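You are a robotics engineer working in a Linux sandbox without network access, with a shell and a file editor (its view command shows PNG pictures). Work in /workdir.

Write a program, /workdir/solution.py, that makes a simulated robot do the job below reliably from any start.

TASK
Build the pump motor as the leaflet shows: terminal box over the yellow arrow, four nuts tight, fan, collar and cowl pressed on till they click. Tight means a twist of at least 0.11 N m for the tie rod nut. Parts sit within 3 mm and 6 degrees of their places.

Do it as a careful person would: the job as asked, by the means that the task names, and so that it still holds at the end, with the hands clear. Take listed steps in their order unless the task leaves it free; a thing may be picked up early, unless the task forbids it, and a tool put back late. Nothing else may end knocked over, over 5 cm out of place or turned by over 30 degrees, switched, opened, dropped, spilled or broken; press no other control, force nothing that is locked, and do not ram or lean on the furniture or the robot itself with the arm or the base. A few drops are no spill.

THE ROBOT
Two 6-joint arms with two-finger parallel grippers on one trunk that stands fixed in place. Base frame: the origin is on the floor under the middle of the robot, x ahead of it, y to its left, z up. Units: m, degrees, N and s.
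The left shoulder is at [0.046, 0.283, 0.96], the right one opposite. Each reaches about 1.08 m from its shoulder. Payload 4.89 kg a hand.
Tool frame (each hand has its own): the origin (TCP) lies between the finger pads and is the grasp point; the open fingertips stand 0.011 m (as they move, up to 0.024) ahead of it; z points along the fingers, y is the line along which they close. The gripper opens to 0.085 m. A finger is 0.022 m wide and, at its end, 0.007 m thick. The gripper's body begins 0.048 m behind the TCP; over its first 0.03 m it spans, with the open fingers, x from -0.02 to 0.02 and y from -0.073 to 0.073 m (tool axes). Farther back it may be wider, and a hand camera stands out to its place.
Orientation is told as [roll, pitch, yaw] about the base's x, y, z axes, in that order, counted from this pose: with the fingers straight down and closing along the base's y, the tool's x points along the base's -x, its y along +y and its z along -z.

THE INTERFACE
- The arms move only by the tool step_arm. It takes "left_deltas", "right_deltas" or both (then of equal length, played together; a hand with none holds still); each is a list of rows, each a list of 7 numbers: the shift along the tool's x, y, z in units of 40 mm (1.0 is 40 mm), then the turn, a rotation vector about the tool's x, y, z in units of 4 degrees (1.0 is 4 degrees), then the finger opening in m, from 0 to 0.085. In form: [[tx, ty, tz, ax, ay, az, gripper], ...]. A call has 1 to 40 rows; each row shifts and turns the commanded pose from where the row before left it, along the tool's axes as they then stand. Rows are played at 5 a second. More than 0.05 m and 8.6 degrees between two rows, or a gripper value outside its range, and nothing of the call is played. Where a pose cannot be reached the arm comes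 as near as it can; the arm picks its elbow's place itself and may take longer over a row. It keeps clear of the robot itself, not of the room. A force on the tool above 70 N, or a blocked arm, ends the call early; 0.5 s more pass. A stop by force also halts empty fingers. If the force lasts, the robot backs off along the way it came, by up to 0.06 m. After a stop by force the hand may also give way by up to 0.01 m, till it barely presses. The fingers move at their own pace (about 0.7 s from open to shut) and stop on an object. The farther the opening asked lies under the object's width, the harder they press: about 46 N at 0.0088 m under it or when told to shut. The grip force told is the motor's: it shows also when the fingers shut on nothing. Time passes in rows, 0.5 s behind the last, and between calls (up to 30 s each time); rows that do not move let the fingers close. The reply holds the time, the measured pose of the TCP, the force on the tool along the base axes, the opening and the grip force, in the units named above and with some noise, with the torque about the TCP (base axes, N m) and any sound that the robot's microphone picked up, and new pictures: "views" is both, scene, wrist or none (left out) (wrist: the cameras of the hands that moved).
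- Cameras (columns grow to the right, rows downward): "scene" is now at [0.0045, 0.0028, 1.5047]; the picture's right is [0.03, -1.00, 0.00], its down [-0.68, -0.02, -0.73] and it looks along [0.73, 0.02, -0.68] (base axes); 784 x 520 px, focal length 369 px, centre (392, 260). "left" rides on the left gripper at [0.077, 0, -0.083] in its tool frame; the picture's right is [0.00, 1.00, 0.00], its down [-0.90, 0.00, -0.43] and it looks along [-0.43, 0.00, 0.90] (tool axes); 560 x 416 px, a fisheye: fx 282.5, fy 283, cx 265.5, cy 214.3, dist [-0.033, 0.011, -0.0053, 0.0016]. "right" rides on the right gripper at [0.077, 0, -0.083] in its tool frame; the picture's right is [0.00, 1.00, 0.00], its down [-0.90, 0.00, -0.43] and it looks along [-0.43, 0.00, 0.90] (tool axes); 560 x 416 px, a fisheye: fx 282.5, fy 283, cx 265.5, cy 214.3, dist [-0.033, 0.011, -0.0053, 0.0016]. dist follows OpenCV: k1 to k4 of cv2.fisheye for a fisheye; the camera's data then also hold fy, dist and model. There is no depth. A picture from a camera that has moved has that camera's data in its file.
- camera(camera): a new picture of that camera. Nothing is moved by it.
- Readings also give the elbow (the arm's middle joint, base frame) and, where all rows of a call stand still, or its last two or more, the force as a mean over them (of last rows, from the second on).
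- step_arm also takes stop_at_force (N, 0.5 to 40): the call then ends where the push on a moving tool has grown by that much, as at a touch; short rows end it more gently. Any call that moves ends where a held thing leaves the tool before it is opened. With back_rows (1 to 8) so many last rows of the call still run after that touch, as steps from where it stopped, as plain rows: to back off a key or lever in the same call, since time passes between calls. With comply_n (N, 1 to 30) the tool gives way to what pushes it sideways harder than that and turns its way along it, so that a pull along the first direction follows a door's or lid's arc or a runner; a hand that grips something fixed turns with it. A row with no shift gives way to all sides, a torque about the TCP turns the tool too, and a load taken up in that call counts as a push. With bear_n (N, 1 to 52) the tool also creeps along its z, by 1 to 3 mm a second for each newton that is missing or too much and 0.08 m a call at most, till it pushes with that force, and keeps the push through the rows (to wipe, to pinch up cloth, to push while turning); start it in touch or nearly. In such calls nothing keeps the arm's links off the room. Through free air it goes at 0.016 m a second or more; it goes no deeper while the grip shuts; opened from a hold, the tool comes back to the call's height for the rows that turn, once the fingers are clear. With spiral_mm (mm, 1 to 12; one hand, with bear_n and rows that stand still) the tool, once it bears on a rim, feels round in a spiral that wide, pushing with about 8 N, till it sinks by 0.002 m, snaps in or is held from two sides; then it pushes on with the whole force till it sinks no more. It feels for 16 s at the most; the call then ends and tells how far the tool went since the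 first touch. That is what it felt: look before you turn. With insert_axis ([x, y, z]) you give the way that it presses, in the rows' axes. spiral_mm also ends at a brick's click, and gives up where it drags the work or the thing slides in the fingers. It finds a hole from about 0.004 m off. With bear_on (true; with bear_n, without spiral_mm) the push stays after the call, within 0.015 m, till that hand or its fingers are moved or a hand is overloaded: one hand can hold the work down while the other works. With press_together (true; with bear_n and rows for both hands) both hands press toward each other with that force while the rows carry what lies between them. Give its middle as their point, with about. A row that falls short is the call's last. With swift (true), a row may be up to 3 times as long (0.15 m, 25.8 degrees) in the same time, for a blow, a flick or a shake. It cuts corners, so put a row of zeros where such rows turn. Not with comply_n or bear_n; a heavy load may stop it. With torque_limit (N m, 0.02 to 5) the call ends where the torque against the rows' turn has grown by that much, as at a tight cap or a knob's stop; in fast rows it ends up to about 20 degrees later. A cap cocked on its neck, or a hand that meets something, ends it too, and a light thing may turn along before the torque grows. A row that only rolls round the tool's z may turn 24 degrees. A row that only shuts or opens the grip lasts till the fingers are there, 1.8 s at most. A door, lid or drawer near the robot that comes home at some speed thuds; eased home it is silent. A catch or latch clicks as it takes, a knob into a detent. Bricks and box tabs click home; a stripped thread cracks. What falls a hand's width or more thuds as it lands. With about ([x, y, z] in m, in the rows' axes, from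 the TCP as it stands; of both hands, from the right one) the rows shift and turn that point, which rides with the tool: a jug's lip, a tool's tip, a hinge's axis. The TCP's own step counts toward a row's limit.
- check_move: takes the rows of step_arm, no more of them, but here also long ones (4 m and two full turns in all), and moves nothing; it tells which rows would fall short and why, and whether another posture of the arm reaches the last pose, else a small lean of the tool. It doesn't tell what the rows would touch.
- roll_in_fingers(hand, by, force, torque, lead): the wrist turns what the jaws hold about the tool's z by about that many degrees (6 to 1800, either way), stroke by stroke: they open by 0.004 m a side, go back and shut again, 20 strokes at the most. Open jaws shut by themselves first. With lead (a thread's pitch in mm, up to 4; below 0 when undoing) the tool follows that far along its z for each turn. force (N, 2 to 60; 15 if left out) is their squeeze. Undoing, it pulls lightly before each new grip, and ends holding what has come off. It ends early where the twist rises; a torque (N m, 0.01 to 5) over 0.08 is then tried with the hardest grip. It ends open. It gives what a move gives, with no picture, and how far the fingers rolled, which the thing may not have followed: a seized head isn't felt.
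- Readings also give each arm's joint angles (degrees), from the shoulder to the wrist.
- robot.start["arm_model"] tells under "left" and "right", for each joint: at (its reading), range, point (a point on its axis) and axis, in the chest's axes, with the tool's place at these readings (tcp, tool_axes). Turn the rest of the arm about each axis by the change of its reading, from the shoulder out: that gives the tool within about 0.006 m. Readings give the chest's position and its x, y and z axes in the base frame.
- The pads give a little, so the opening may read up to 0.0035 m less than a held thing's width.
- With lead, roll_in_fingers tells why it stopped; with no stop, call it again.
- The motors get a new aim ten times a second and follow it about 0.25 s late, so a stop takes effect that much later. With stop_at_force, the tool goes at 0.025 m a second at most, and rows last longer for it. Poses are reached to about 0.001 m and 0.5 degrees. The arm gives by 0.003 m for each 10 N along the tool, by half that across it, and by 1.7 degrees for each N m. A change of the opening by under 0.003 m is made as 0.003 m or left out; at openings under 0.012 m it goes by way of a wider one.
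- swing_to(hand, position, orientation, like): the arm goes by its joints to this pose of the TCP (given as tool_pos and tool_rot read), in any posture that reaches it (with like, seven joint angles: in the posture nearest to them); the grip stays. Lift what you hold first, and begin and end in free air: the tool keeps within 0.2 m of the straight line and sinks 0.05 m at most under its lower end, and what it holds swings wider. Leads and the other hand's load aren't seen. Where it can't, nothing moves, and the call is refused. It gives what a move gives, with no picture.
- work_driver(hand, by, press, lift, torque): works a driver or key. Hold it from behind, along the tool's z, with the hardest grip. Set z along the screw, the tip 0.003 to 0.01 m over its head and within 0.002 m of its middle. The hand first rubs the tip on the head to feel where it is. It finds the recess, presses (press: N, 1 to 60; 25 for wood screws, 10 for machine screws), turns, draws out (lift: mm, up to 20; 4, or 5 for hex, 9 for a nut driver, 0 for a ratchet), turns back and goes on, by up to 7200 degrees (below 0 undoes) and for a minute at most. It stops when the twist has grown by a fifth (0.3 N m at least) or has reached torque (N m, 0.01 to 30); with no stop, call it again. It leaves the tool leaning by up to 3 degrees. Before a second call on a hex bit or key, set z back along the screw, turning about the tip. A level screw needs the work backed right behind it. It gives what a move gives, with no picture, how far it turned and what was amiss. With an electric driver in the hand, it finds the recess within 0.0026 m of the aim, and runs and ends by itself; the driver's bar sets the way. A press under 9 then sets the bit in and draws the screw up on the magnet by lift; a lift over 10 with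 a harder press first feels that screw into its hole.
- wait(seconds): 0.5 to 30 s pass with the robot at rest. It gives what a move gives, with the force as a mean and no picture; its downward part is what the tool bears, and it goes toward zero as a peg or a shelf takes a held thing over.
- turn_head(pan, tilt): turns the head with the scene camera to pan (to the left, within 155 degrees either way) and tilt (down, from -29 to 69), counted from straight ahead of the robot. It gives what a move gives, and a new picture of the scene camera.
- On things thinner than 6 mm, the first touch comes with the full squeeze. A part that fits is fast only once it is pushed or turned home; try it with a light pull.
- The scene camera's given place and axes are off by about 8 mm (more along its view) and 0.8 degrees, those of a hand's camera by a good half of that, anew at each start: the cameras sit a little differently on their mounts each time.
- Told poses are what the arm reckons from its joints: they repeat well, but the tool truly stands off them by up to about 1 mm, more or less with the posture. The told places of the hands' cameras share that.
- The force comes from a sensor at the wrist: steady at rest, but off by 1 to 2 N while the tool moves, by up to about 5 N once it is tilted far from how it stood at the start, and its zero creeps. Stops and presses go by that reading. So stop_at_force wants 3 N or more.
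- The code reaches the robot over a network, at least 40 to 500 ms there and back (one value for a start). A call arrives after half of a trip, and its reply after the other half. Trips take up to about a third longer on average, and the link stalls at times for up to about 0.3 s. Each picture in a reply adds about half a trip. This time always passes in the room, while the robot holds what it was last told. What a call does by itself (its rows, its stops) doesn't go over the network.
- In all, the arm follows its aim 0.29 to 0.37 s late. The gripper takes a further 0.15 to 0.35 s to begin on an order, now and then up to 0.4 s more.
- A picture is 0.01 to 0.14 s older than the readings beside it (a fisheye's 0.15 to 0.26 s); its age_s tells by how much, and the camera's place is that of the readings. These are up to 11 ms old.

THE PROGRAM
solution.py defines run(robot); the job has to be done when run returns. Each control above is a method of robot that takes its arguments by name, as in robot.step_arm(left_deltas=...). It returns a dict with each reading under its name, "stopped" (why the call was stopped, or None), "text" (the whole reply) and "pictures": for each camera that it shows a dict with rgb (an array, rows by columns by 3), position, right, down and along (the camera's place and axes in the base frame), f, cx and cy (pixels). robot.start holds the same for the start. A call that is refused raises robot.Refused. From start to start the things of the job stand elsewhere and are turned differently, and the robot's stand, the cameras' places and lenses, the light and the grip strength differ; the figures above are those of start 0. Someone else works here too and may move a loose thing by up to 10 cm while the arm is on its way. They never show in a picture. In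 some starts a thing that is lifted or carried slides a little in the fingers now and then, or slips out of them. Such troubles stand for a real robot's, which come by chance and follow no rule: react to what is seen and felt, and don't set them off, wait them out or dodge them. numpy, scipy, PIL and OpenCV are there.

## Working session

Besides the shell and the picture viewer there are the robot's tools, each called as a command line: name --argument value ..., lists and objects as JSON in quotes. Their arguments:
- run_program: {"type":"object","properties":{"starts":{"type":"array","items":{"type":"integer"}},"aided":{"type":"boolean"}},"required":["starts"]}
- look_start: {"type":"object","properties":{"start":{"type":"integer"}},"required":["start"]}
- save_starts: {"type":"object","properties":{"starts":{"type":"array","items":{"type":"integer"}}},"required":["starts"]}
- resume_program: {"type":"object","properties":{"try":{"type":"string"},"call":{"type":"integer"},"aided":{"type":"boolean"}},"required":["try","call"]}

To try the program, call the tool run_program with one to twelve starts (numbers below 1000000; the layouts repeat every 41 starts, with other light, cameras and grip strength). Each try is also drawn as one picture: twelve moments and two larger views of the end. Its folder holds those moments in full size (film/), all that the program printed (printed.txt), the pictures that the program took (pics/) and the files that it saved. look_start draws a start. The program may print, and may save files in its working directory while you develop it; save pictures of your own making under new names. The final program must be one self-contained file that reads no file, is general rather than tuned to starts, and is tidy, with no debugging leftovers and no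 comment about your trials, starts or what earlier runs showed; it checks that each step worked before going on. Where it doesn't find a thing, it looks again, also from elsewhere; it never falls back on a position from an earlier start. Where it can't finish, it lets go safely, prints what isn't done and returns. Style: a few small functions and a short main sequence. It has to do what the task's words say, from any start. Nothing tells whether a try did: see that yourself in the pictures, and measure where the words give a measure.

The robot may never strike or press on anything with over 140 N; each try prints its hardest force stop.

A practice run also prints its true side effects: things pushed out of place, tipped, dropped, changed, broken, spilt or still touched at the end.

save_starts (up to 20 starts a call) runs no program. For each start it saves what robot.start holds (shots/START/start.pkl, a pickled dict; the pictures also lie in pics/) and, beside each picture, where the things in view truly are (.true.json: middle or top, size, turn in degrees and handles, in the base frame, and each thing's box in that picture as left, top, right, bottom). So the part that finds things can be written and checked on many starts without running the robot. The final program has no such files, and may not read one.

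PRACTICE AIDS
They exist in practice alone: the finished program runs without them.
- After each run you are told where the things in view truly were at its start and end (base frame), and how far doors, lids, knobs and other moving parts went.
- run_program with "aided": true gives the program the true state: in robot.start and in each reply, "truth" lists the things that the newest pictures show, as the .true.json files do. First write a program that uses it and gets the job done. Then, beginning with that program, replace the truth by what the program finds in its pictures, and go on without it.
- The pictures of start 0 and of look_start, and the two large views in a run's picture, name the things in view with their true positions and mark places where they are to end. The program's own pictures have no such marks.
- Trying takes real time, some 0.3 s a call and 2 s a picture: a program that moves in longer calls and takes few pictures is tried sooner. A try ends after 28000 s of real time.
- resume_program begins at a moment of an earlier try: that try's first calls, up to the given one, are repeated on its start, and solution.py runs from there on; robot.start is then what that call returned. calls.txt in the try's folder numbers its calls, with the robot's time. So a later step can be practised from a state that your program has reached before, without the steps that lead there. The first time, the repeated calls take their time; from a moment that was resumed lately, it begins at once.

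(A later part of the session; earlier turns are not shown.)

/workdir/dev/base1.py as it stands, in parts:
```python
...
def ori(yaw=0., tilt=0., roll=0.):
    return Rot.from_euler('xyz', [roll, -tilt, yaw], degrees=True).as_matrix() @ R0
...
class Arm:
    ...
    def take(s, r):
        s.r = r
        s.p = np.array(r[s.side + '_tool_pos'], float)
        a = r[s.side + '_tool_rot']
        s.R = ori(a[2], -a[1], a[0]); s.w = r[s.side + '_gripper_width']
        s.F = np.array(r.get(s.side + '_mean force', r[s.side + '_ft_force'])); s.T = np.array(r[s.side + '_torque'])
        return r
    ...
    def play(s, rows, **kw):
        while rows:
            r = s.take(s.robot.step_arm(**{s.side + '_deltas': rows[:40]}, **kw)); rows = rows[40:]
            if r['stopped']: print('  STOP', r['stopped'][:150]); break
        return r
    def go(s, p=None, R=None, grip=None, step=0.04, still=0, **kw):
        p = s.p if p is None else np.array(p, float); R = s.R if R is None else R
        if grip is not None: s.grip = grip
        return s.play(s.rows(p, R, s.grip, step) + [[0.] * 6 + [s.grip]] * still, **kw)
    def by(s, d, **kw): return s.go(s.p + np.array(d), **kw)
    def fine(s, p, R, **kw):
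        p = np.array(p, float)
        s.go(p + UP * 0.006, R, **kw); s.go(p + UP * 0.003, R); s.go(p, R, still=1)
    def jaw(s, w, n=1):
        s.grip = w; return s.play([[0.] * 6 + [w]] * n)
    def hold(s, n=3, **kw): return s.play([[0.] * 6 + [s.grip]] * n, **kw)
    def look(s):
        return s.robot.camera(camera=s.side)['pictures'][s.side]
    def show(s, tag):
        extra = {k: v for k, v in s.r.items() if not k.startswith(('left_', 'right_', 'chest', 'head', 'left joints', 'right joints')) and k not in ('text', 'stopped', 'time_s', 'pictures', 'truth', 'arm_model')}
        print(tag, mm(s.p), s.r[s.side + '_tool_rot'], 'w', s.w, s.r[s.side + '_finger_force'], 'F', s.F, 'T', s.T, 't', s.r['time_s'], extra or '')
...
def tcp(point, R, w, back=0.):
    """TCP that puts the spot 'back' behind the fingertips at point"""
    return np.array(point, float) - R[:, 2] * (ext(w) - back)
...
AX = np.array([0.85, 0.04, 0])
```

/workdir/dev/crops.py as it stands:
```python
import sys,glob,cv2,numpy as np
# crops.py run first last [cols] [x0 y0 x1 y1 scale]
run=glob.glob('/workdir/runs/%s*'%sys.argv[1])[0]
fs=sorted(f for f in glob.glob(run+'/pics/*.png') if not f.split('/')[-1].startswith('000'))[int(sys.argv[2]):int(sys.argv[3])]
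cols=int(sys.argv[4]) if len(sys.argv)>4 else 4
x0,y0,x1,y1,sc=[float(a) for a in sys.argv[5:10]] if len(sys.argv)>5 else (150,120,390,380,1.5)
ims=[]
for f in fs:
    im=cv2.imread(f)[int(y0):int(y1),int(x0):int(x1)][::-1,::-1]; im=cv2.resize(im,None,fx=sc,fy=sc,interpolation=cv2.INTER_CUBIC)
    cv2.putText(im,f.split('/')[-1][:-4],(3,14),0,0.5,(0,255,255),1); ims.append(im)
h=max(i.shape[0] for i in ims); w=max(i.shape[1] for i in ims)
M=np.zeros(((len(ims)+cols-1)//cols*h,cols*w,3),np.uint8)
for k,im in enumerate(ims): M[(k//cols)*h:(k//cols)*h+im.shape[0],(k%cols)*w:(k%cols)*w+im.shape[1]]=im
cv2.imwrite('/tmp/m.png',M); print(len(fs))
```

View /tmp/m.png

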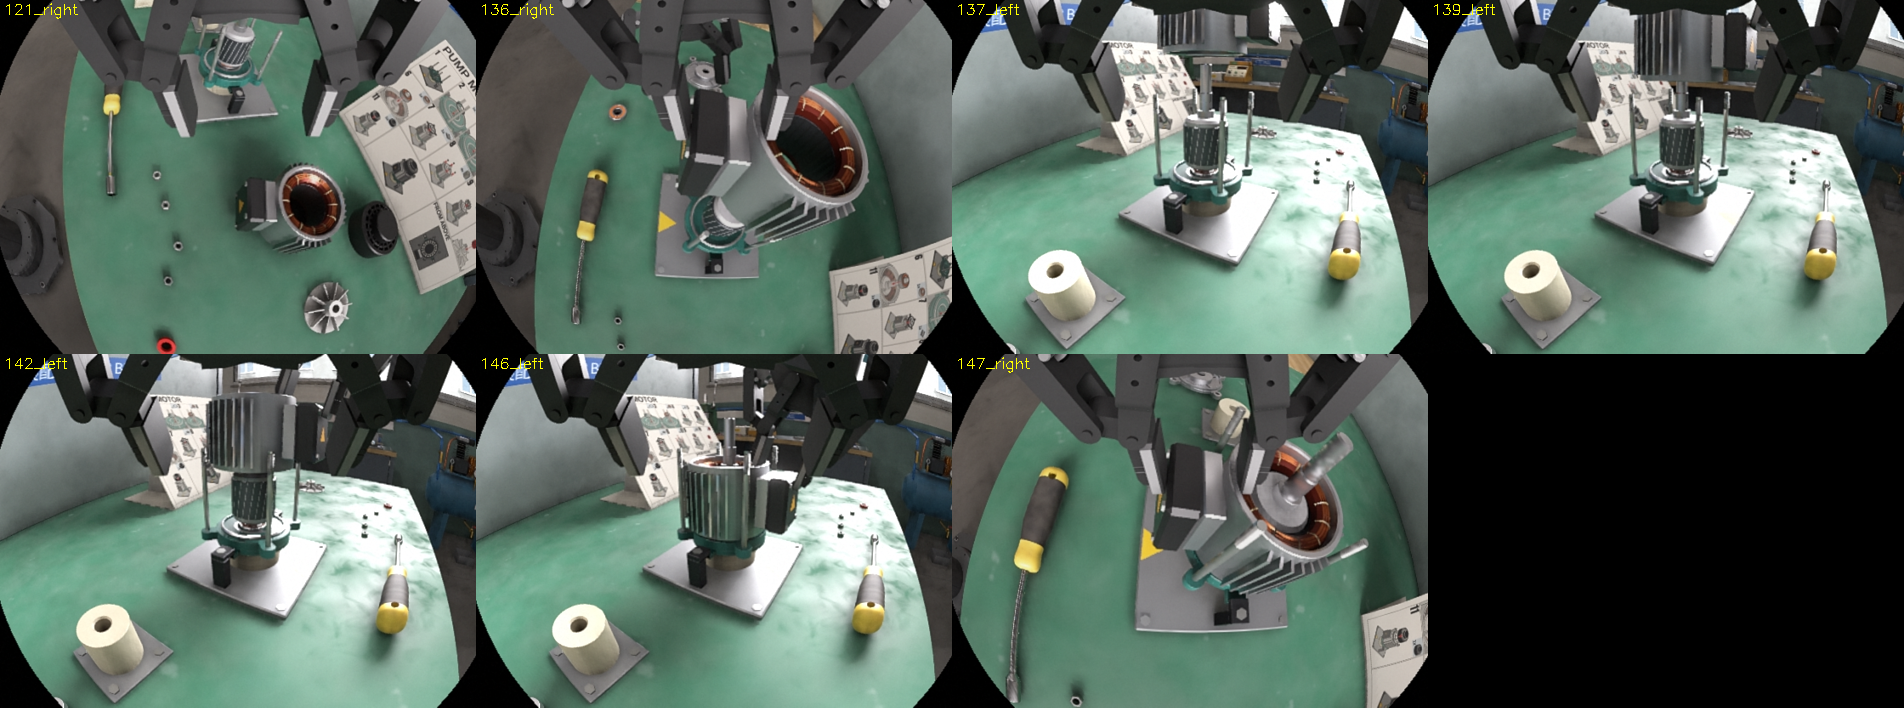

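```bash
cd /workdir; tail -4 runs/017_start0/calls.txt | cut -c1-200; cat dev/base1.py > solution.py; cat >> solution.py <<'EOF'
def run(robot):
    L, A = Arm(robot, 'left'), Arm(robot, 'right'); A.grip = 0.02
    def tr(name='stator', cam='right'):
        return [(t['centre'], t['yaw'], t['tilt'], t['foot_top_z']) for t in robot.camera(camera=cam)['truth'] if name in t['name']]
    for i in range(4):
        A.by([0, 0, -0.002], still=2); A.show('push')
    print(tr())
    A.jaw(0.052); A.by(-A.R[:, 2] * 0.07, step=0.015); print(tr(), tr('rotor'))
    A.go([0.72, -0.12, 0.98], ori(50, 40)); A.go([0.77, -0.07, 0.93], ori(50, 40), grip=0.085)
    # second bearing
    V = ori(0, 0)
    L.go([0.72, 0.2, 0.95], V); L.go([0.672, 0.224, 0.83], V, grip=0.05); b = tr('bearing', 'left'); print(b)
    b = min(b, key=lambda t: t[0][2])[0]
    L.fine(tcp([b[0], b[1], 0.743], V, 0.035), V); L.jaw(0.0); L.show('bearing')
    L.by([0, 0, 0.2]); L.fine(tcp(AX + UP * 0.928, V, 0.035), V); L.show('above'); print(tr('bearing'), tr('rotor'))
    L.go(tcp(AX + UP * 0.86, V, 0.035), V, step=0.002, stop_at_force=5); L.hold(); L.show('down'); print(tr('bearing'))
    L.hold(5, bear_n=35); L.show('pressed'); print(tr('bearing'), tr('rotor'))
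    L.jaw(0.045); L.by([0, 0, 0.08]); print(tr('bearing'), tr('rotor')); L.look()
EOF
```

```text
115 181.7 s step_arm
116 183.3 s step_arm
117 183.5 s camera
118 183.9 s camera
```

resume_program --try "017_start0" --call 118 --aided true

```text
start 0: the program ran to its end; ended at 238 s after 35 calls; force stops 0; side effects: none; picture: runs/018_start0/film.png
truly, at the start (base frame, m): wave washer middle [0.73, 0.37, 0.755], turned -90.0 degrees; orange-sealed bearing middle [0.672, 0.224, 0.745], turned -96.0 degrees; orange-sealed bearing middle [0.671, 0.288, 0.745], turned -119.0 degrees; motor rotor middle [0.87, 0.24, 0.825], turned -90.0 degrees; upright stator housing middle [0.864, -0.203, 0.778], turned -109.0 degrees; rear end shield middle [0.828, 0.364, 0.749], turned -100.0 degrees; cooling fan middle [0.889, -0.355, 0.751], turned -91.0 degrees; fan collar middle [0.672, -0.32, 0.744], turned -84.0 degrees; fan cowl middle [1.017, -0.279, 0.765], turned -93.0 degrees; nut driver middle [0.664, -0.013, 0.755], turned -94.0 degrees
truly, at the end (base frame, m): orange-sealed bearing middle [0.851, 0.04, 0.871], turned -97.0 degrees; motor rotor middle [0.851, 0.04, 0.838], turned -89.0 degrees; upright stator housing middle [0.838, 0.039, 0.83], turned -90.0 degrees; rear end shield middle [0.828, 0.364, 0.749], turned -100.0 degrees; tie rod nut middle [0.719, -0.113, 0.745], turned -115.0 degrees; tie rod nut middle [0.722, -0.154, 0.745], turned -70.0 degrees; tie rod nut middle [0.725, -0.206, 0.745], turned -28.0 degrees; tie rod nut middle [0.701, -0.243, 0.745], turned -85.0 degrees; cooling fan middle [0.889, -0.355, 0.751], turned -91.0 degrees; fan collar middle [0.672, -0.32, 0.744], turned -84.0 degrees; fan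 cowl middle [1.017, -0.279, 0.765], turned -93.0 degrees; nut driver middle [0.664, -0.013, 0.755], turned -94.0 degrees
push [786.9  40.3 877.8] [-18.1, 0.0, 90.0] w 0.0403 45.7 F [-3.02 -0.25 -8.44] T [0.06 0.67 0.01] t 185.7 
push [787.   40.2 877.7] [-18.0, 0.0, 90.0] w 0.0403 46.0 F [-4.87 -0.45 -5.35] T [0.03 0.68 0.  ] t 187.3 
push [786.7  40.6 876.4] [-18.1, 0.0, 90.0] w 0.0403 45.9 F [-5.7  -0.31 -3.38] T [0.12 0.68 0.01] t 188.9 
push [786.7  40.6 876.4] [-18.1, 0.0, 90.0] w 0.0403 46.2 F [-5.75 -0.42  0.77] T [-0.07  0.71 -0.02] t 190.5 
[([0.839, 0.04, 0.83], -90.0, 0, [0.792, 0.868])]
[([0.838, 0.039, 0.83], -90.0, 0, [0.792, 0.868])] [([0.851, 0.04, 0.838], -89.0, 0, [0.758, 0.918])]
[([0.672, 0.224, 0.745], -96.0, 0, [0.74, 0.751])]
bearing [671.7 224.4 766.1] [-0.4, 0.0, 0.0] w 0.0347 46.0 F [-0.11  0.18  0.59] T [0. 0. 0.] t 212.8 
above [850.9  39.7 950.8] [0.0, -0.1, 0.0] w 0.0347 45.7 F [-0.1  0.7  0.4] T [-0.09 -0.01  0.02] t 219.9 
[([0.851, 0.04, 0.93], -96.0, 0, [0.925, 0.936])] [([0.851, 0.04, 0.838], -89.0, 0, [0.758, 0.918])]
  STOP stopped in row 33 (left hand): the force on the tool changed by as much as was asked; the commanded pose now lies on the row's line, as far along as t
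down [850.7  39.8 892. ] [0.0, -0.1, 0.0] w 0.0347 46.1 F [0.11 0.3  0.5 ] T [-0.08  0.05  0.  ] t 229.7 
[([0.851, 0.04, 0.871], -96.0, 0, [0.866, 0.877])]
pressed [851.4  39.8 887.9] [-0.1, -0.8, 0.1] w 0.0347 45.5 F [-2.13  1.74 20.49] T [ 0.01 -0.04  0.04] t 232.0 
[([0.852, 0.04, 0.871], -96.0, 1, [0.866, 0.877])] [([0.851, 0.039, 0.838], -90.0, 1, [0.757, 0.918])]
[([0.851, 0.04, 0.871], -97.0, 0, [0.866, 0.877])] [([0.851, 0.04, 0.838], -89.0, 0, [0.758, 0.918])]
```

View /workdir/runs/018_start0/film.png

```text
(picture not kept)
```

```bash
cd /workdir; ls runs/018_start0/film; python dev/crops.py 018 0 100 5 120 40 420 340 1.25
```

```text
00_129s.png
01_137s.png
02_146s.png
03_156s.png
04_164s.png
05_173s.png
06_183s.png
07_195s.png
08_206s.png
09_217s.png
10_230s.png
11_238s.png
13
```

View /tmp/m.png

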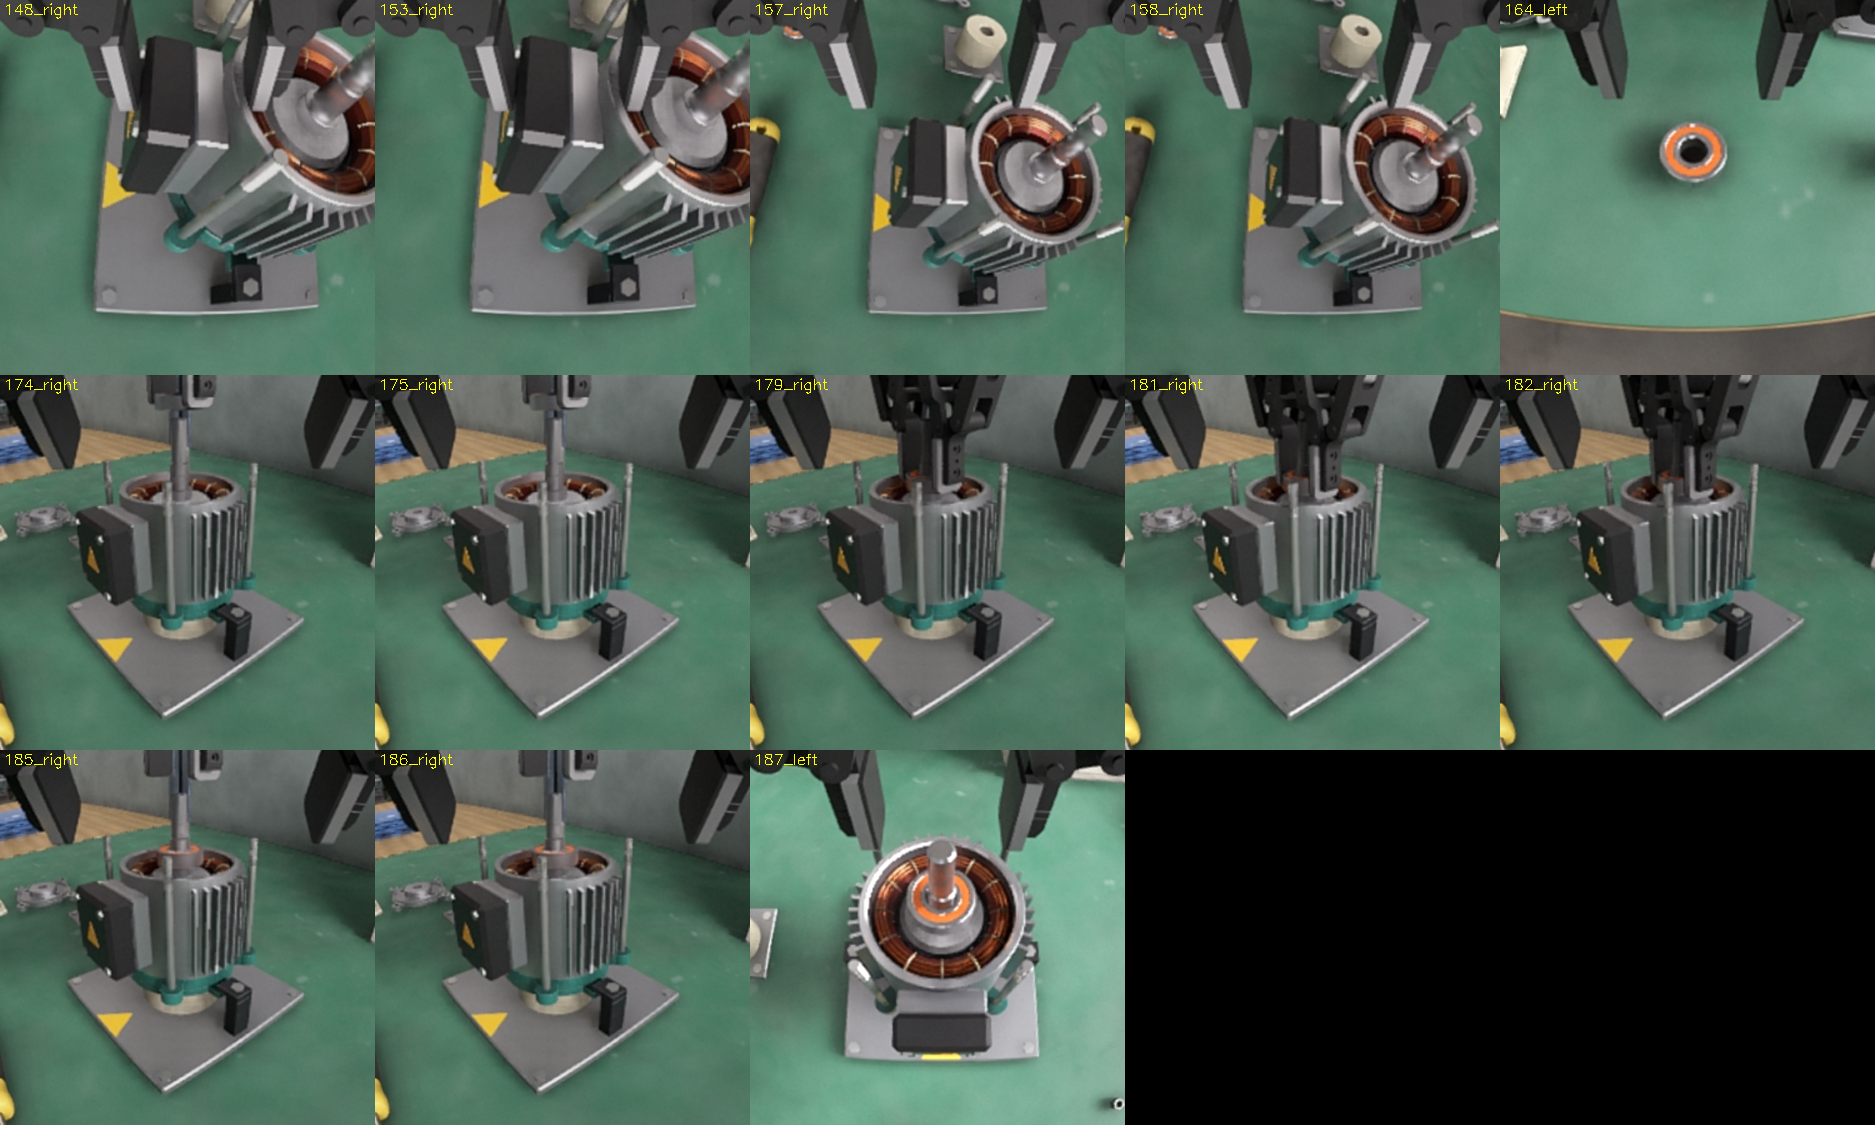

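```bash
cd /workdir; tail -1 runs/018_start0/calls.txt | cut -c1-200; cat dev/base1.py > solution.py; cat >> solution.py <<'EOF'
def run(robot):
    L, A = Arm(robot, 'left'), Arm(robot, 'right')
    def tr(name='stator', cam='right'):
        return [(t['centre'], t['yaw'], t['tilt'], t['foot_top_z']) for t in robot.camera(camera=cam)['truth'] if name in t['name']]
    V = ori(0, 0); G = ori(-10, 0)
    L.go([0.78, 0.15, 0.98], V); L.go([0.80, 0.364, 0.98], G); L.go([0.828, 0.364, 0.84], G, grip=0.056); b = tr('rear', 'left'); print(b)
    b = b[0][0]
    L.fine(tcp([b[0], b[1], 0.7535], G, 0.0446), G); L.show('at'); L.jaw(0.0); L.show('shield'); L.look()
    L.by([0, 0, 0.19]); L.go(tcp(AX + UP * 0.945, V, 0.0446) + [-0.03, 0.06, 0], V); L.fine(tcp(AX + UP * 0.937, V, 0.0446), V); L.show('above'); print(tr('rear'), tr('rotor')); L.look()
    L.fine(tcp(AX + UP * 0.902, V, 0.0446), V, step=0.003, stop_at_force=5); L.show('near'); print(tr('rear')); L.look()
    L.go(tcp(AX + UP * 0.872, V, 0.0446), V, step=0.002, stop_at_force=5); L.hold(); L.show('down'); print(tr('rear')); L.look()
    L.hold(5, bear_n=20, spiral_mm=2); L.show('pressed'); print(L.r['text'][:600]); print(tr('rear'), tr('rotor'))
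    L.jaw(0.055); L.by([0, 0, 0.08]); print(tr('rear'), tr('rotor')); L.look()
EOF
```

```text
153 238.0 s camera
```

resume_program --try "018_start0" --call 153 --aided true

```text
start 0: the program ran to its end; ended at 297 s after 34 calls; force stops 0; side effects: none; picture: runs/019_start0/film.png
truly, at the start (base frame, m): wave washer middle [0.73, 0.37, 0.755], turned -90.0 degrees; orange-sealed bearing middle [0.672, 0.224, 0.745], turned -96.0 degrees; orange-sealed bearing middle [0.671, 0.288, 0.745], turned -119.0 degrees; motor rotor middle [0.87, 0.24, 0.825], turned -90.0 degrees; upright stator housing middle [0.864, -0.203, 0.778], turned -109.0 degrees; rear end shield middle [0.828, 0.364, 0.749], turned -100.0 degrees; cooling fan middle [0.889, -0.355, 0.751], turned -91.0 degrees; fan collar middle [0.672, -0.32, 0.744], turned -84.0 degrees; fan cowl middle [1.017, -0.279, 0.765], turned -93.0 degrees; nut driver middle [0.664, -0.013, 0.755], turned -94.0 degrees
truly, at the end (base frame, m): motor rotor middle [0.85, 0.04, 0.838], turned -89.0 degrees; upright stator housing middle [0.838, 0.039, 0.83], turned -90.0 degrees; rear end shield middle [0.85, 0.04, 0.879], turned -89.0 degrees; tie rod nut middle [0.719, -0.113, 0.745], turned -115.0 degrees; tie rod nut middle [0.722, -0.154, 0.745], turned -70.0 degrees; tie rod nut middle [0.725, -0.206, 0.745], turned -28.0 degrees; tie rod nut middle [0.701, -0.243, 0.745], turned -85.0 degrees; cooling fan middle [0.889, -0.355, 0.751], turned -91.0 degrees; fan collar middle [0.672, -0.32, 0.744], turned -84.0 degrees; fan cowl middle [1.017, -0.279, 0.765], turned -93.0 degrees; nut driver middle [0.664, -0.013, 0.755], turned -94.0 degrees
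[([0.828, 0.364, 0.749], -100.0, 0, [0.74, 0.759])]
at [828.2 363.9 775.5] [0.1, 0.0, -10.1] w 0.0557 0.1 F [0.  0.3 0.7] T [-0.04 -0.02  0.  ] t 248.6 
shield [828.4 364.1 775.7] [0.1, -0.3, -10.1] w 0.0459 45.1 F [-0.01  0.51  0.78] T [-0.05 -0.05  0.02] t 251.1 
above [850.1  39.4 959.3] [0.1, -0.1, 0.2] w 0.0459 45.6 F [-0.3  0.3 -1. ] T [-0.05 -0.04  0.  ] t 260.0 
[([0.85, 0.04, 0.933], -90.0, 0, [0.923, 0.943])] [([0.851, 0.04, 0.838], -89.0, 0, [0.758, 0.918])]
near [849.6  39.  923.4] [0.0, 0.4, -0.3] w 0.0459 45.3 F [ 0.1  0.8 -0.9] T [-0.12  0.    0.01] t 266.8 
[([0.849, 0.039, 0.897], -90.0, 1, [0.887, 0.907])]
  STOP stopped in row 12 (left hand): the force on the tool changed by as much as was asked; the commanded pose now lies on the row's line, as far along as t
down [850.2  40.  905.8] [0.1, -0.1, -0.3] w 0.0459 45.1 F [0.22 0.38 0.6 ] T [-0.09 -0.04  0.01] t 272.4 
[([0.85, 0.04, 0.88], -90.0, 0, [0.87, 0.889])]
pressed [850.9  40.  904.9] [-0.1, -0.2, 0.8] w 0.0459 45.3 F [0.48 0.2  6.74] T [-0.09  0.02 -0.06] t 290.8 {'the left tool went since the first touch': [0.0007, 0.0, -0.001]}
time_s: 290.8
left_tool_pos: [0.8509, 0.04, 0.9049]
left_tool_rot: [-0.1, -0.2, 0.8]
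left_ft_force: [-2.7, 1.1, 7.5]
left_mean force: [0.48, 0.2, 6.74]
left_torque: [-0.09, 0.02, -0.06]
left_gripper_width: 0.0459
left_finger_force: 45.3
left_joint angles: [16.9, 61.9, 0.0, 30.2, 92.2, 89.9, 17.7]
left_elbow: [0.417, 0.305, 1.16]
right_tool_pos: [0.7702, -0.0701, 0.9286]
right_tool_rot: [0.1, -39.8, 50.1]
right_ft_force: [-2.3, -1.3, 1.0]
right_mean force: [-2.48, -1.52, 0.52]
right_torque: [0.03, -0.16, -0.09]
right_gripper_width: 0.0851
right_finger_force: 0.0
right_joint angles: [8.9, 35.7, 
[([0.85, 0.04, 0.879], -89.0, 0, [0.869, 0.889])] [([0.851, 0.04, 0.838], -89.0, 0, [0.758, 0.918])]
[([0.85, 0.04, 0.879], -89.0, 1, [0.869, 0.889])] [([0.85, 0.04, 0.838], -89.0, 0, [0.758, 0.918])]
```

```bash
cd /workdir; cut -c1-700 runs/019_start0/printed.txt | head -8; python dev/crops.py 019 1 100 5 120 40 420 340 1.25
```

```text
[([0.828, 0.364, 0.749], -100.0, 0, [0.74, 0.759])]
at [828.2 363.9 775.5] [0.1, 0.0, -10.1] w 0.0557 0.1 F [0.  0.3 0.7] T [-0.04 -0.02  0.  ] t 248.6 
shield [828.4 364.1 775.7] [0.1, -0.3, -10.1] w 0.0459 45.1 F [-0.01  0.51  0.78] T [-0.05 -0.05  0.02] t 251.1 
above [850.1  39.4 959.3] [0.1, -0.1, 0.2] w 0.0459 45.6 F [-0.3  0.3 -1. ] T [-0.05 -0.04  0.  ] t 260.0 
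[([0.85, 0.04, 0.933], -90.0, 0, [0.923, 0.943])] [([0.851, 0.04, 0.838], -89.0, 0, [0.758, 0.918])]
near [849.6  39.  923.4] [0.0, 0.4, -0.3] w 0.0459 45.3 F [ 0.1  0.8 -0.9] T [-0.12  0.    0.01] t 266.8 
[([0.849, 0.039, 0.897], -90.0, 1, [0.887, 0.907])]
  STOP stopped in row 12 (left hand): the force on the tool changed by as much as was asked; the commanded pose now lies on the row's line, as far along as t
14
```

View /tmp/m.png

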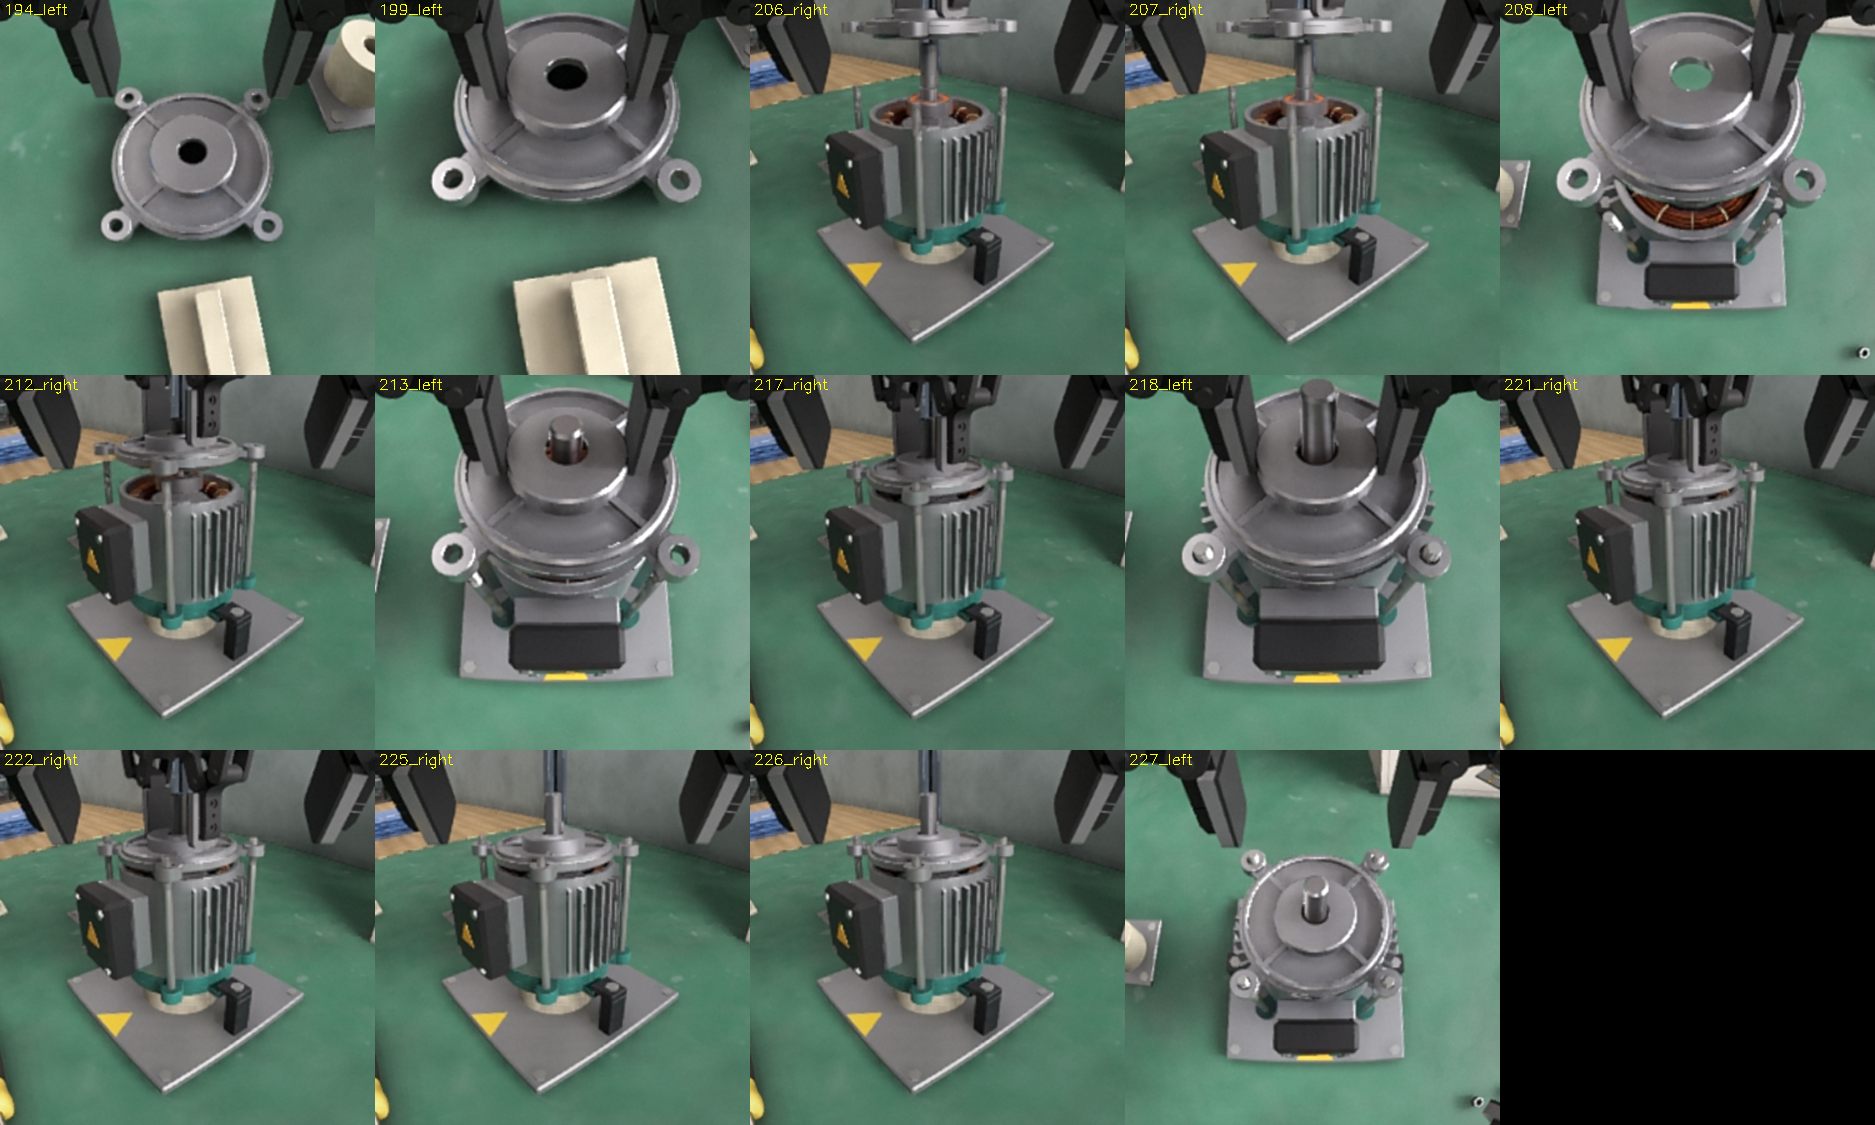

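```bash
cd /workdir; tail -1 runs/019_start0/calls.txt | cut -c1-200; cat dev/base1.py > solution.py; cat >> solution.py <<'EOF'
def run(robot):
    L, A = Arm(robot, 'left'), Arm(robot, 'right')
    def tr(name='stator', cam='right'):
        return [(t['centre'], t['yaw'], t['tilt'], t['foot_top_z']) for t in robot.camera(camera=cam)['truth'] if name in t['name']]
    V = ori(0, 0)
    L.jaw(0.024); L.fine(tcp(AX + UP * 0.892, V, 0.024), V, step=0.01); L.show('above')
    for i in range(14):
        L.play([[0, 0, 0.05, 0, 0, 0, L.grip]] + [[0] * 6 + [L.grip]] * 2); L.show('push')
        if L.F[2] > 50: break
    print(tr('rear'), tr('rotor'), tr('stator'))
    L.by([0, 0, 0.08]); print(tr('rear'), tr('rotor')); L.look()
EOF
```

```text
187 296.7 s camera
```

resume_program --try "019_start0" --call 187 --aided true

```text
start 0: the program ran to its end; ended at 330 s after 25 calls; force stops 0; side effects: none; picture: runs/020_start0/film.png
truly, at the start (base frame, m): wave washer middle [0.73, 0.37, 0.755], turned -90.0 degrees; orange-sealed bearing middle [0.672, 0.224, 0.745], turned -96.0 degrees; orange-sealed bearing middle [0.671, 0.288, 0.745], turned -119.0 degrees; motor rotor middle [0.87, 0.24, 0.825], turned -90.0 degrees; upright stator housing middle [0.864, -0.203, 0.778], turned -109.0 degrees; rear end shield middle [0.828, 0.364, 0.749], turned -100.0 degrees; cooling fan middle [0.889, -0.355, 0.751], turned -91.0 degrees; fan collar middle [0.672, -0.32, 0.744], turned -84.0 degrees; fan cowl middle [1.017, -0.279, 0.765], turned -93.0 degrees; nut driver middle [0.664, -0.013, 0.755], turned -94.0 degrees
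truly, at the end (base frame, m): motor rotor middle [0.851, 0.04, 0.838], turned -89.0 degrees; upright stator housing middle [0.838, 0.039, 0.83], turned -90.0 degrees; rear end shield middle [0.851, 0.039, 0.873], turned -90.0 degrees; tie rod nut middle [0.719, -0.113, 0.745], turned -115.0 degrees; tie rod nut middle [0.722, -0.154, 0.745], turned -70.0 degrees; tie rod nut middle [0.725, -0.206, 0.745], turned -28.0 degrees; tie rod nut middle [0.701, -0.243, 0.745], turned -85.0 degrees; cooling fan middle [0.889, -0.355, 0.751], turned -91.0 degrees; fan collar middle [0.672, -0.32, 0.744], turned -84.0 degrees; fan cowl middle [1.017, -0.279, 0.765], turned -93.0 degrees; nut driver middle [0.664, -0.013, 0.755], turned -94.0 degrees
above [850.3  39.8 915.5] [-0.1, -0.2, 0.0] w 0.0241 0.1 F [-0.2  0.8  1.1] T [-0.12 -0.02  0.  ] t 303.6 
push [850.3  39.8 913.5] [-0.1, -0.2, 0.0] w 0.0241 0.1 F [-0.14  0.81  0.84] T [-0.12 -0.02  0.  ] t 305.1 
push [850.2  39.9 912.5] [-0.1, -0.2, 0.0] w 0.0241 0.1 F [-0.16  0.71  2.23] T [-0.11 -0.02  0.  ] t 306.8 
push [850.2  39.8 912.4] [-0.1, -0.4, 0.0] w 0.0241 0.1 F [-0.16  0.81  6.35] T [-0.13 -0.07  0.  ] t 308.3 
push [850.3  39.8 912.3] [-0.2, -0.4, 0.0] w 0.0241 0.1 F [-0.48  1.03  9.69] T [-0.1  -0.05  0.  ] t 309.9 
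push [850.7  39.7 910.9] [-0.2, -0.4, 0.0] w 0.0241 0.5 F [-0.47  0.93 11.6 ] T [-0.03 -0.07  0.  ] t 311.5 
push [850.7  39.6 910.8] [-0.2, -0.4, 0.0] w 0.0241 0.2 F [-0.55  1.   13.38] T [-0.07 -0.01  0.  ] t 313.1 
push [850.7  39.6 910.8] [-0.2, -0.4, 0.0] w 0.0244 0.6 F [-1.    1.17 16.92] T [-0.03  0.05  0.  ] t 314.6 
push [850.7  39.6 910.7] [-0.2, -0.5, -0.1] w 0.0244 1.4 F [-1.67  1.3  20.33] T [-0.02  0.06 -0.03] t 316.2 
push [850.5  39.5 909.6] [-0.2, -0.6, -0.2] w 0.0244 2.2 F [-2.5   1.74 21.7 ] T [-0.1   0.04 -0.08] t 317.8 
push [850.4  39.7 907.8] [-0.3, -0.6, -0.2] w 0.0244 1.5 F [-2.81  0.73 21.65] T [-0.17  0.06 -0.08] t 319.4 
push [850.4  39.4 907.3] [-0.2, -0.5, -0.2] w 0.0244 2.0 F [-3.    1.46 24.02] T [-0.08  0.07 -0.11] t 321.0 
push [850.8  39.7 906.7] [-0.2, -0.5, -0.2] w 0.0249 3.1 F [-2.06  0.48 27.44] T [-0.06  0.14 -0.11] t 322.6 
push [850.8  39.6 906.7] [-0.1, -0.5, -0.3] w 0.0249 1.8 F [-2.81  1.86 30.  ] T [-0.04  0.15 -0.12] t 324.2 
push [850.7  39.6 906.7] [-0.1, -0.5, -0.3] w 0.0249 3.3 F [-3.37  2.14 33.33] T [ 0.    0.22 -0.11] t 325.8 
[([0.851, 0.04, 0.873], -90.0, 0, [0.864, 0.883])] [([0.851, 0.04, 0.838], -89.0, 0, [0.758, 0.918])] [([0.838, 0.039, 0.83], -90.0, 0, [0.792, 0.868])]
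[([0.851, 0.039, 0.873], -90.0, 0, [0.864, 0.883])] [([0.851, 0.04, 0.838], -89.0, 0, [0.758, 0.918])]
```

```bash
cd /workdir; tail -1 runs/020_start0/calls.txt | cut -c1-200; cat dev/base1.py > solution.py; cat >> solution.py <<'EOF'
def run(robot):
    L, A = Arm(robot, 'left'), Arm(robot, 'right')
    def tr(name='nut', cam='left'):
        return [(t['centre'], t['yaw'], t['tilt'], t['foot_top_z']) for t in robot.camera(camera=cam)['truth'] if name in t['name'] and t['centre'][2] > 0.8]
    L.go([0.76, 0.17, 0.98], ori(-30, 30), grip=0.085); L.go([0.78, 0.13, 0.93], ori(-70, 45))
    G = ori(5, 0); V = ori(0, 0)
    A.go([0.72, -0.12, 0.95], G); A.go([0.719, -0.113, 0.80], G, grip=0.024); A.look()
    A.fine(tcp([0.719, -0.113, 0.743], G, 0.01), G); A.show('at'); A.look(); A.jaw(0.0); A.show('nut'); A.look()
    rod = AX + [-0.0389, -0.0389, 0]
    A.by([0, 0, 0.17]); A.fine(tcp(rod + UP * 0.896, V, 0.01), V); A.show('above'); print(tr()); A.look()
    A.go(tcp(rod + UP * 0.878, V, 0.01), V, step=0.001, stop_at_force=3); A.hold(); A.show('down'); print(tr()); A.look()
    for i in range(6):
        r = A.take(robot.roll_in_fingers(hand='right', by=360 if i == 0 else 900, force=15, torque=0.15, lead=1.0)); A.show('rolled'); print(r['stopped']); print(tr()); A.look()
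        if r['stopped'] and 'twist' in r['stopped']: break
    print(r['text'][-700:])
EOF
```

```text
212 329.4 s camera
```

resume_program --try "020_start0" --call 212 --aided true

```text
start 0: the program ran to its end; ended at 557 s after 33 calls; force stops 0; side effects: none; picture: runs/021_start0/film.png
truly, at the start (base frame, m): wave washer middle [0.73, 0.37, 0.755], turned -90.0 degrees; orange-sealed bearing middle [0.672, 0.224, 0.745], turned -96.0 degrees; orange-sealed bearing middle [0.671, 0.288, 0.745], turned -119.0 degrees; motor rotor middle [0.87, 0.24, 0.825], turned -90.0 degrees; upright stator housing middle [0.864, -0.203, 0.778], turned -109.0 degrees; rear end shield middle [0.828, 0.364, 0.749], turned -100.0 degrees; cooling fan middle [0.889, -0.355, 0.751], turned -91.0 degrees; fan collar middle [0.672, -0.32, 0.744], turned -84.0 degrees; fan cowl middle [1.017, -0.279, 0.765], turned -93.0 degrees; nut driver middle [0.664, -0.013, 0.755], turned -94.0 degrees
truly, at the end (base frame, m): motor rotor middle [0.85, 0.039, 0.838], turned -88.0 degrees; upright stator housing middle [0.838, 0.04, 0.83], turned -90.0 degrees; rear end shield middle [0.85, 0.039, 0.878], turned -90.0 degrees; tie rod nut middle [0.811, 0.001, 0.88], turned 61.0 degrees; tie rod nut middle [0.722, -0.154, 0.745], turned -70.0 degrees; tie rod nut middle [0.725, -0.206, 0.745], turned -28.0 degrees; tie rod nut middle [0.701, -0.243, 0.745], turned -85.0 degrees; cooling fan middle [0.889, -0.355, 0.751], turned -91.0 degrees; fan collar middle [0.672, -0.32, 0.744], turned -84.0 degrees; fan cowl middle [1.017, -0.279, 0.765], turned -93.0 degrees; nut driver middle [0.664, -0.013, 0.755], turned -94.0 degrees
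at [ 718.6 -113.2  767.2] [0.3, 0.0, 4.6] w 0.0244 0.0 F [ 0.3 -0.6  1.4] T [0.08 0.05 0.02] t 343.4 
nut [ 718.6 -113.3  767.1] [0.3, 0.0, 4.6] w 0.0101 45.8 F [ 0.13 -0.85  1.11] T [0.1  0.06 0.02] t 345.6 
above [8.120e+02 3.000e-01 9.198e+02] [0.4, 0.0, 0.0] w 0.0101 45.8 F [ 0.3 -1.1  0.1] T [0.14 0.05 0.  ] t 352.4 
[([0.812, 0.0, 0.898], -122.0, 0, [0.893, 0.902])]
  STOP stopped in row 13 (right hand): the force on the tool changed by as much as was asked; the commanded pose now lies on the row's line, as far along as 
down [810.9   1.3 909.4] [0.2, -0.1, 0.0] w 0.0101 45.7 F [-0.08  1.35 -0.3 ] T [ 0.15 -0.09  0.  ] t 358.3 
[([0.811, 0.001, 0.886], -121.0, 0, [0.882, 0.891])]
rolled [811.1   1.1 908.3] [0.3, 0.0, 0.2] w 0.016 0.1 F [-0.38 -0.89 -0.14] T [ 0.08 -0.07  0.  ] t 388.9 {'fingers rolled': 360.0, 'strokes': 4}
None
[([0.811, 0.001, 0.885], -120.0, 0, [0.881, 0.89])]
rolled [8.103e+02 7.000e-01 9.060e+02] [1.0, 0.3, 0.6] w 0.016 0.0 F [-0.2  -0.57  0.26] T [0.04 0.03 0.  ] t 454.7 {'fingers rolled': 900.0, 'strokes': 7}
None
[([0.811, 0.001, 0.883], 61.0, 0, [0.878, 0.887])]
rolled [8.110e+02 8.000e-01 9.042e+02] [1.3, 0.9, 0.2] w 0.016 0.1 F [-0.57 -0.55  0.54] T [ 0.03 -0.06  0.01] t 519.8 {'fingers rolled': 900.0, 'strokes': 7}
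None
[([0.811, 0.001, 0.88], -120.0, 0, [0.876, 0.885])]
rolled [8.106e+02 9.000e-01 9.038e+02] [1.1, 1.3, 0.5] w 0.016 0.0 F [-0.78 -0.54  0.37] T [ 0.07 -0.11  0.  ] t 556.4 {'fingers rolled': 149.0, 'strokes': 5}
the twist at the wrist rose to the torque asked for
[([0.811, 0.001, 0.88], 61.0, 0, [0.875, 0.884])]
eft_gripper_width: 0.0851
left_finger_force: 0.0
left_joint angles: [-0.5, 36.2, 0.0, 90.3, 144.9, 48.0, -63.1]
left_elbow: [0.3109, 0.415, 1.303]
right_tool_pos: [0.8106, 0.0009, 0.9038]
right_tool_rot: [1.1, 1.3, 0.5]
right_ft_force: [-0.7, -0.7, 0.4]
right_mean force: [-0.78, -0.54, 0.37]
right_torque: [0.07, -0.11, 0.0]
right_gripper_width: 0.016
right_finger_force: 0.0
right_joint angles: [19.9, 58.4, 0.0, 36.7, 94.3, 88.6, 19.4]
right_elbow: [0.398, -0.2901, 1.182]
chest position: [-0.0, 0.0001, 0.9599]
chest axes: [[1.0, 0.0, 0.0], [0.0, 1.0, 0.0], [0.0, 0.0, 1.0]]
head pan, tilt: [1.8, 43.0]
fingers rolled: 149.0
strokes: 5
stopped: the twist at the wrist rose to the torque asked for
```

```bash
cd /workdir; cut -c1-500 runs/021_start0/printed.txt | head -18; python dev/crops.py 021 0 100 6 165 120 365 320 1.55
```

```text
at [ 718.6 -113.2  767.2] [0.3, 0.0, 4.6] w 0.0244 0.0 F [ 0.3 -0.6  1.4] T [0.08 0.05 0.02] t 343.4 
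nut [ 718.6 -113.3  767.1] [0.3, 0.0, 4.6] w 0.0101 45.8 F [ 0.13 -0.85  1.11] T [0.1  0.06 0.02] t 345.6 
above [8.120e+02 3.000e-01 9.198e+02] [0.4, 0.0, 0.0] w 0.0101 45.8 F [ 0.3 -1.1  0.1] T [0.14 0.05 0.  ] t 352.4 
[([0.812, 0.0, 0.898], -122.0, 0, [0.893, 0.902])]
  STOP stopped in row 13 (right hand): the force on the tool changed by as much as was asked; the commanded pose now lies on the row's line, as far along as 
down [810.9   1.3 909.4] [0.2, -0.1, 0.0] w 0.0101 45.7 F [-0.08  1.35 -0.3 ] T [ 0.15 -0.09  0.  ] t 358.3 
[([0.811, 0.001, 0.886], -121.0, 0, [0.882, 0.891])]
rolled [811.1   1.1 908.3] [0.3, 0.0, 0.2] w 0.016 0.1 F [-0.38 -0.89 -0.14] T [ 0.08 -0.07  0.  ] t 388.9 {'fingers rolled': 360.0, 'strokes': 4}
None
[([0.811, 0.001, 0.885], -120.0, 0, [0.881, 0.89])]
rolled [8.103e+02 7.000e-01 9.060e+02] [1.0, 0.3, 0.6] w 0.016 0.0 F [-0.2  -0.57  0.26] T [0.04 0.03 0.  ] t 454.7 {'fingers rolled': 900.0, 'strokes': 7}
None
[([0.811, 0.001, 0.883], 61.0, 0, [0.878, 0.887])]
rolled [8.110e+02 8.000e-01 9.042e+02] [1.3, 0.9, 0.2] w 0.016 0.1 F [-0.57 -0.55  0.54] T [ 0.03 -0.06  0.01] t 519.8 {'fingers rolled': 900.0, 'strokes': 7}
None
[([0.811, 0.001, 0.88], -120.0, 0, [0.876, 0.885])]
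rolled [8.106e+02 9.000e-01 9.038e+02] [1.1, 1.3, 0.5] w 0.016 0.0 F [-0.78 -0.54  0.37] T [ 0.07 -0.11  0.  ] t 556.4 {'fingers rolled': 149.0, 'strokes': 5}
the twist at the wrist rose to the torque asked for
16
```

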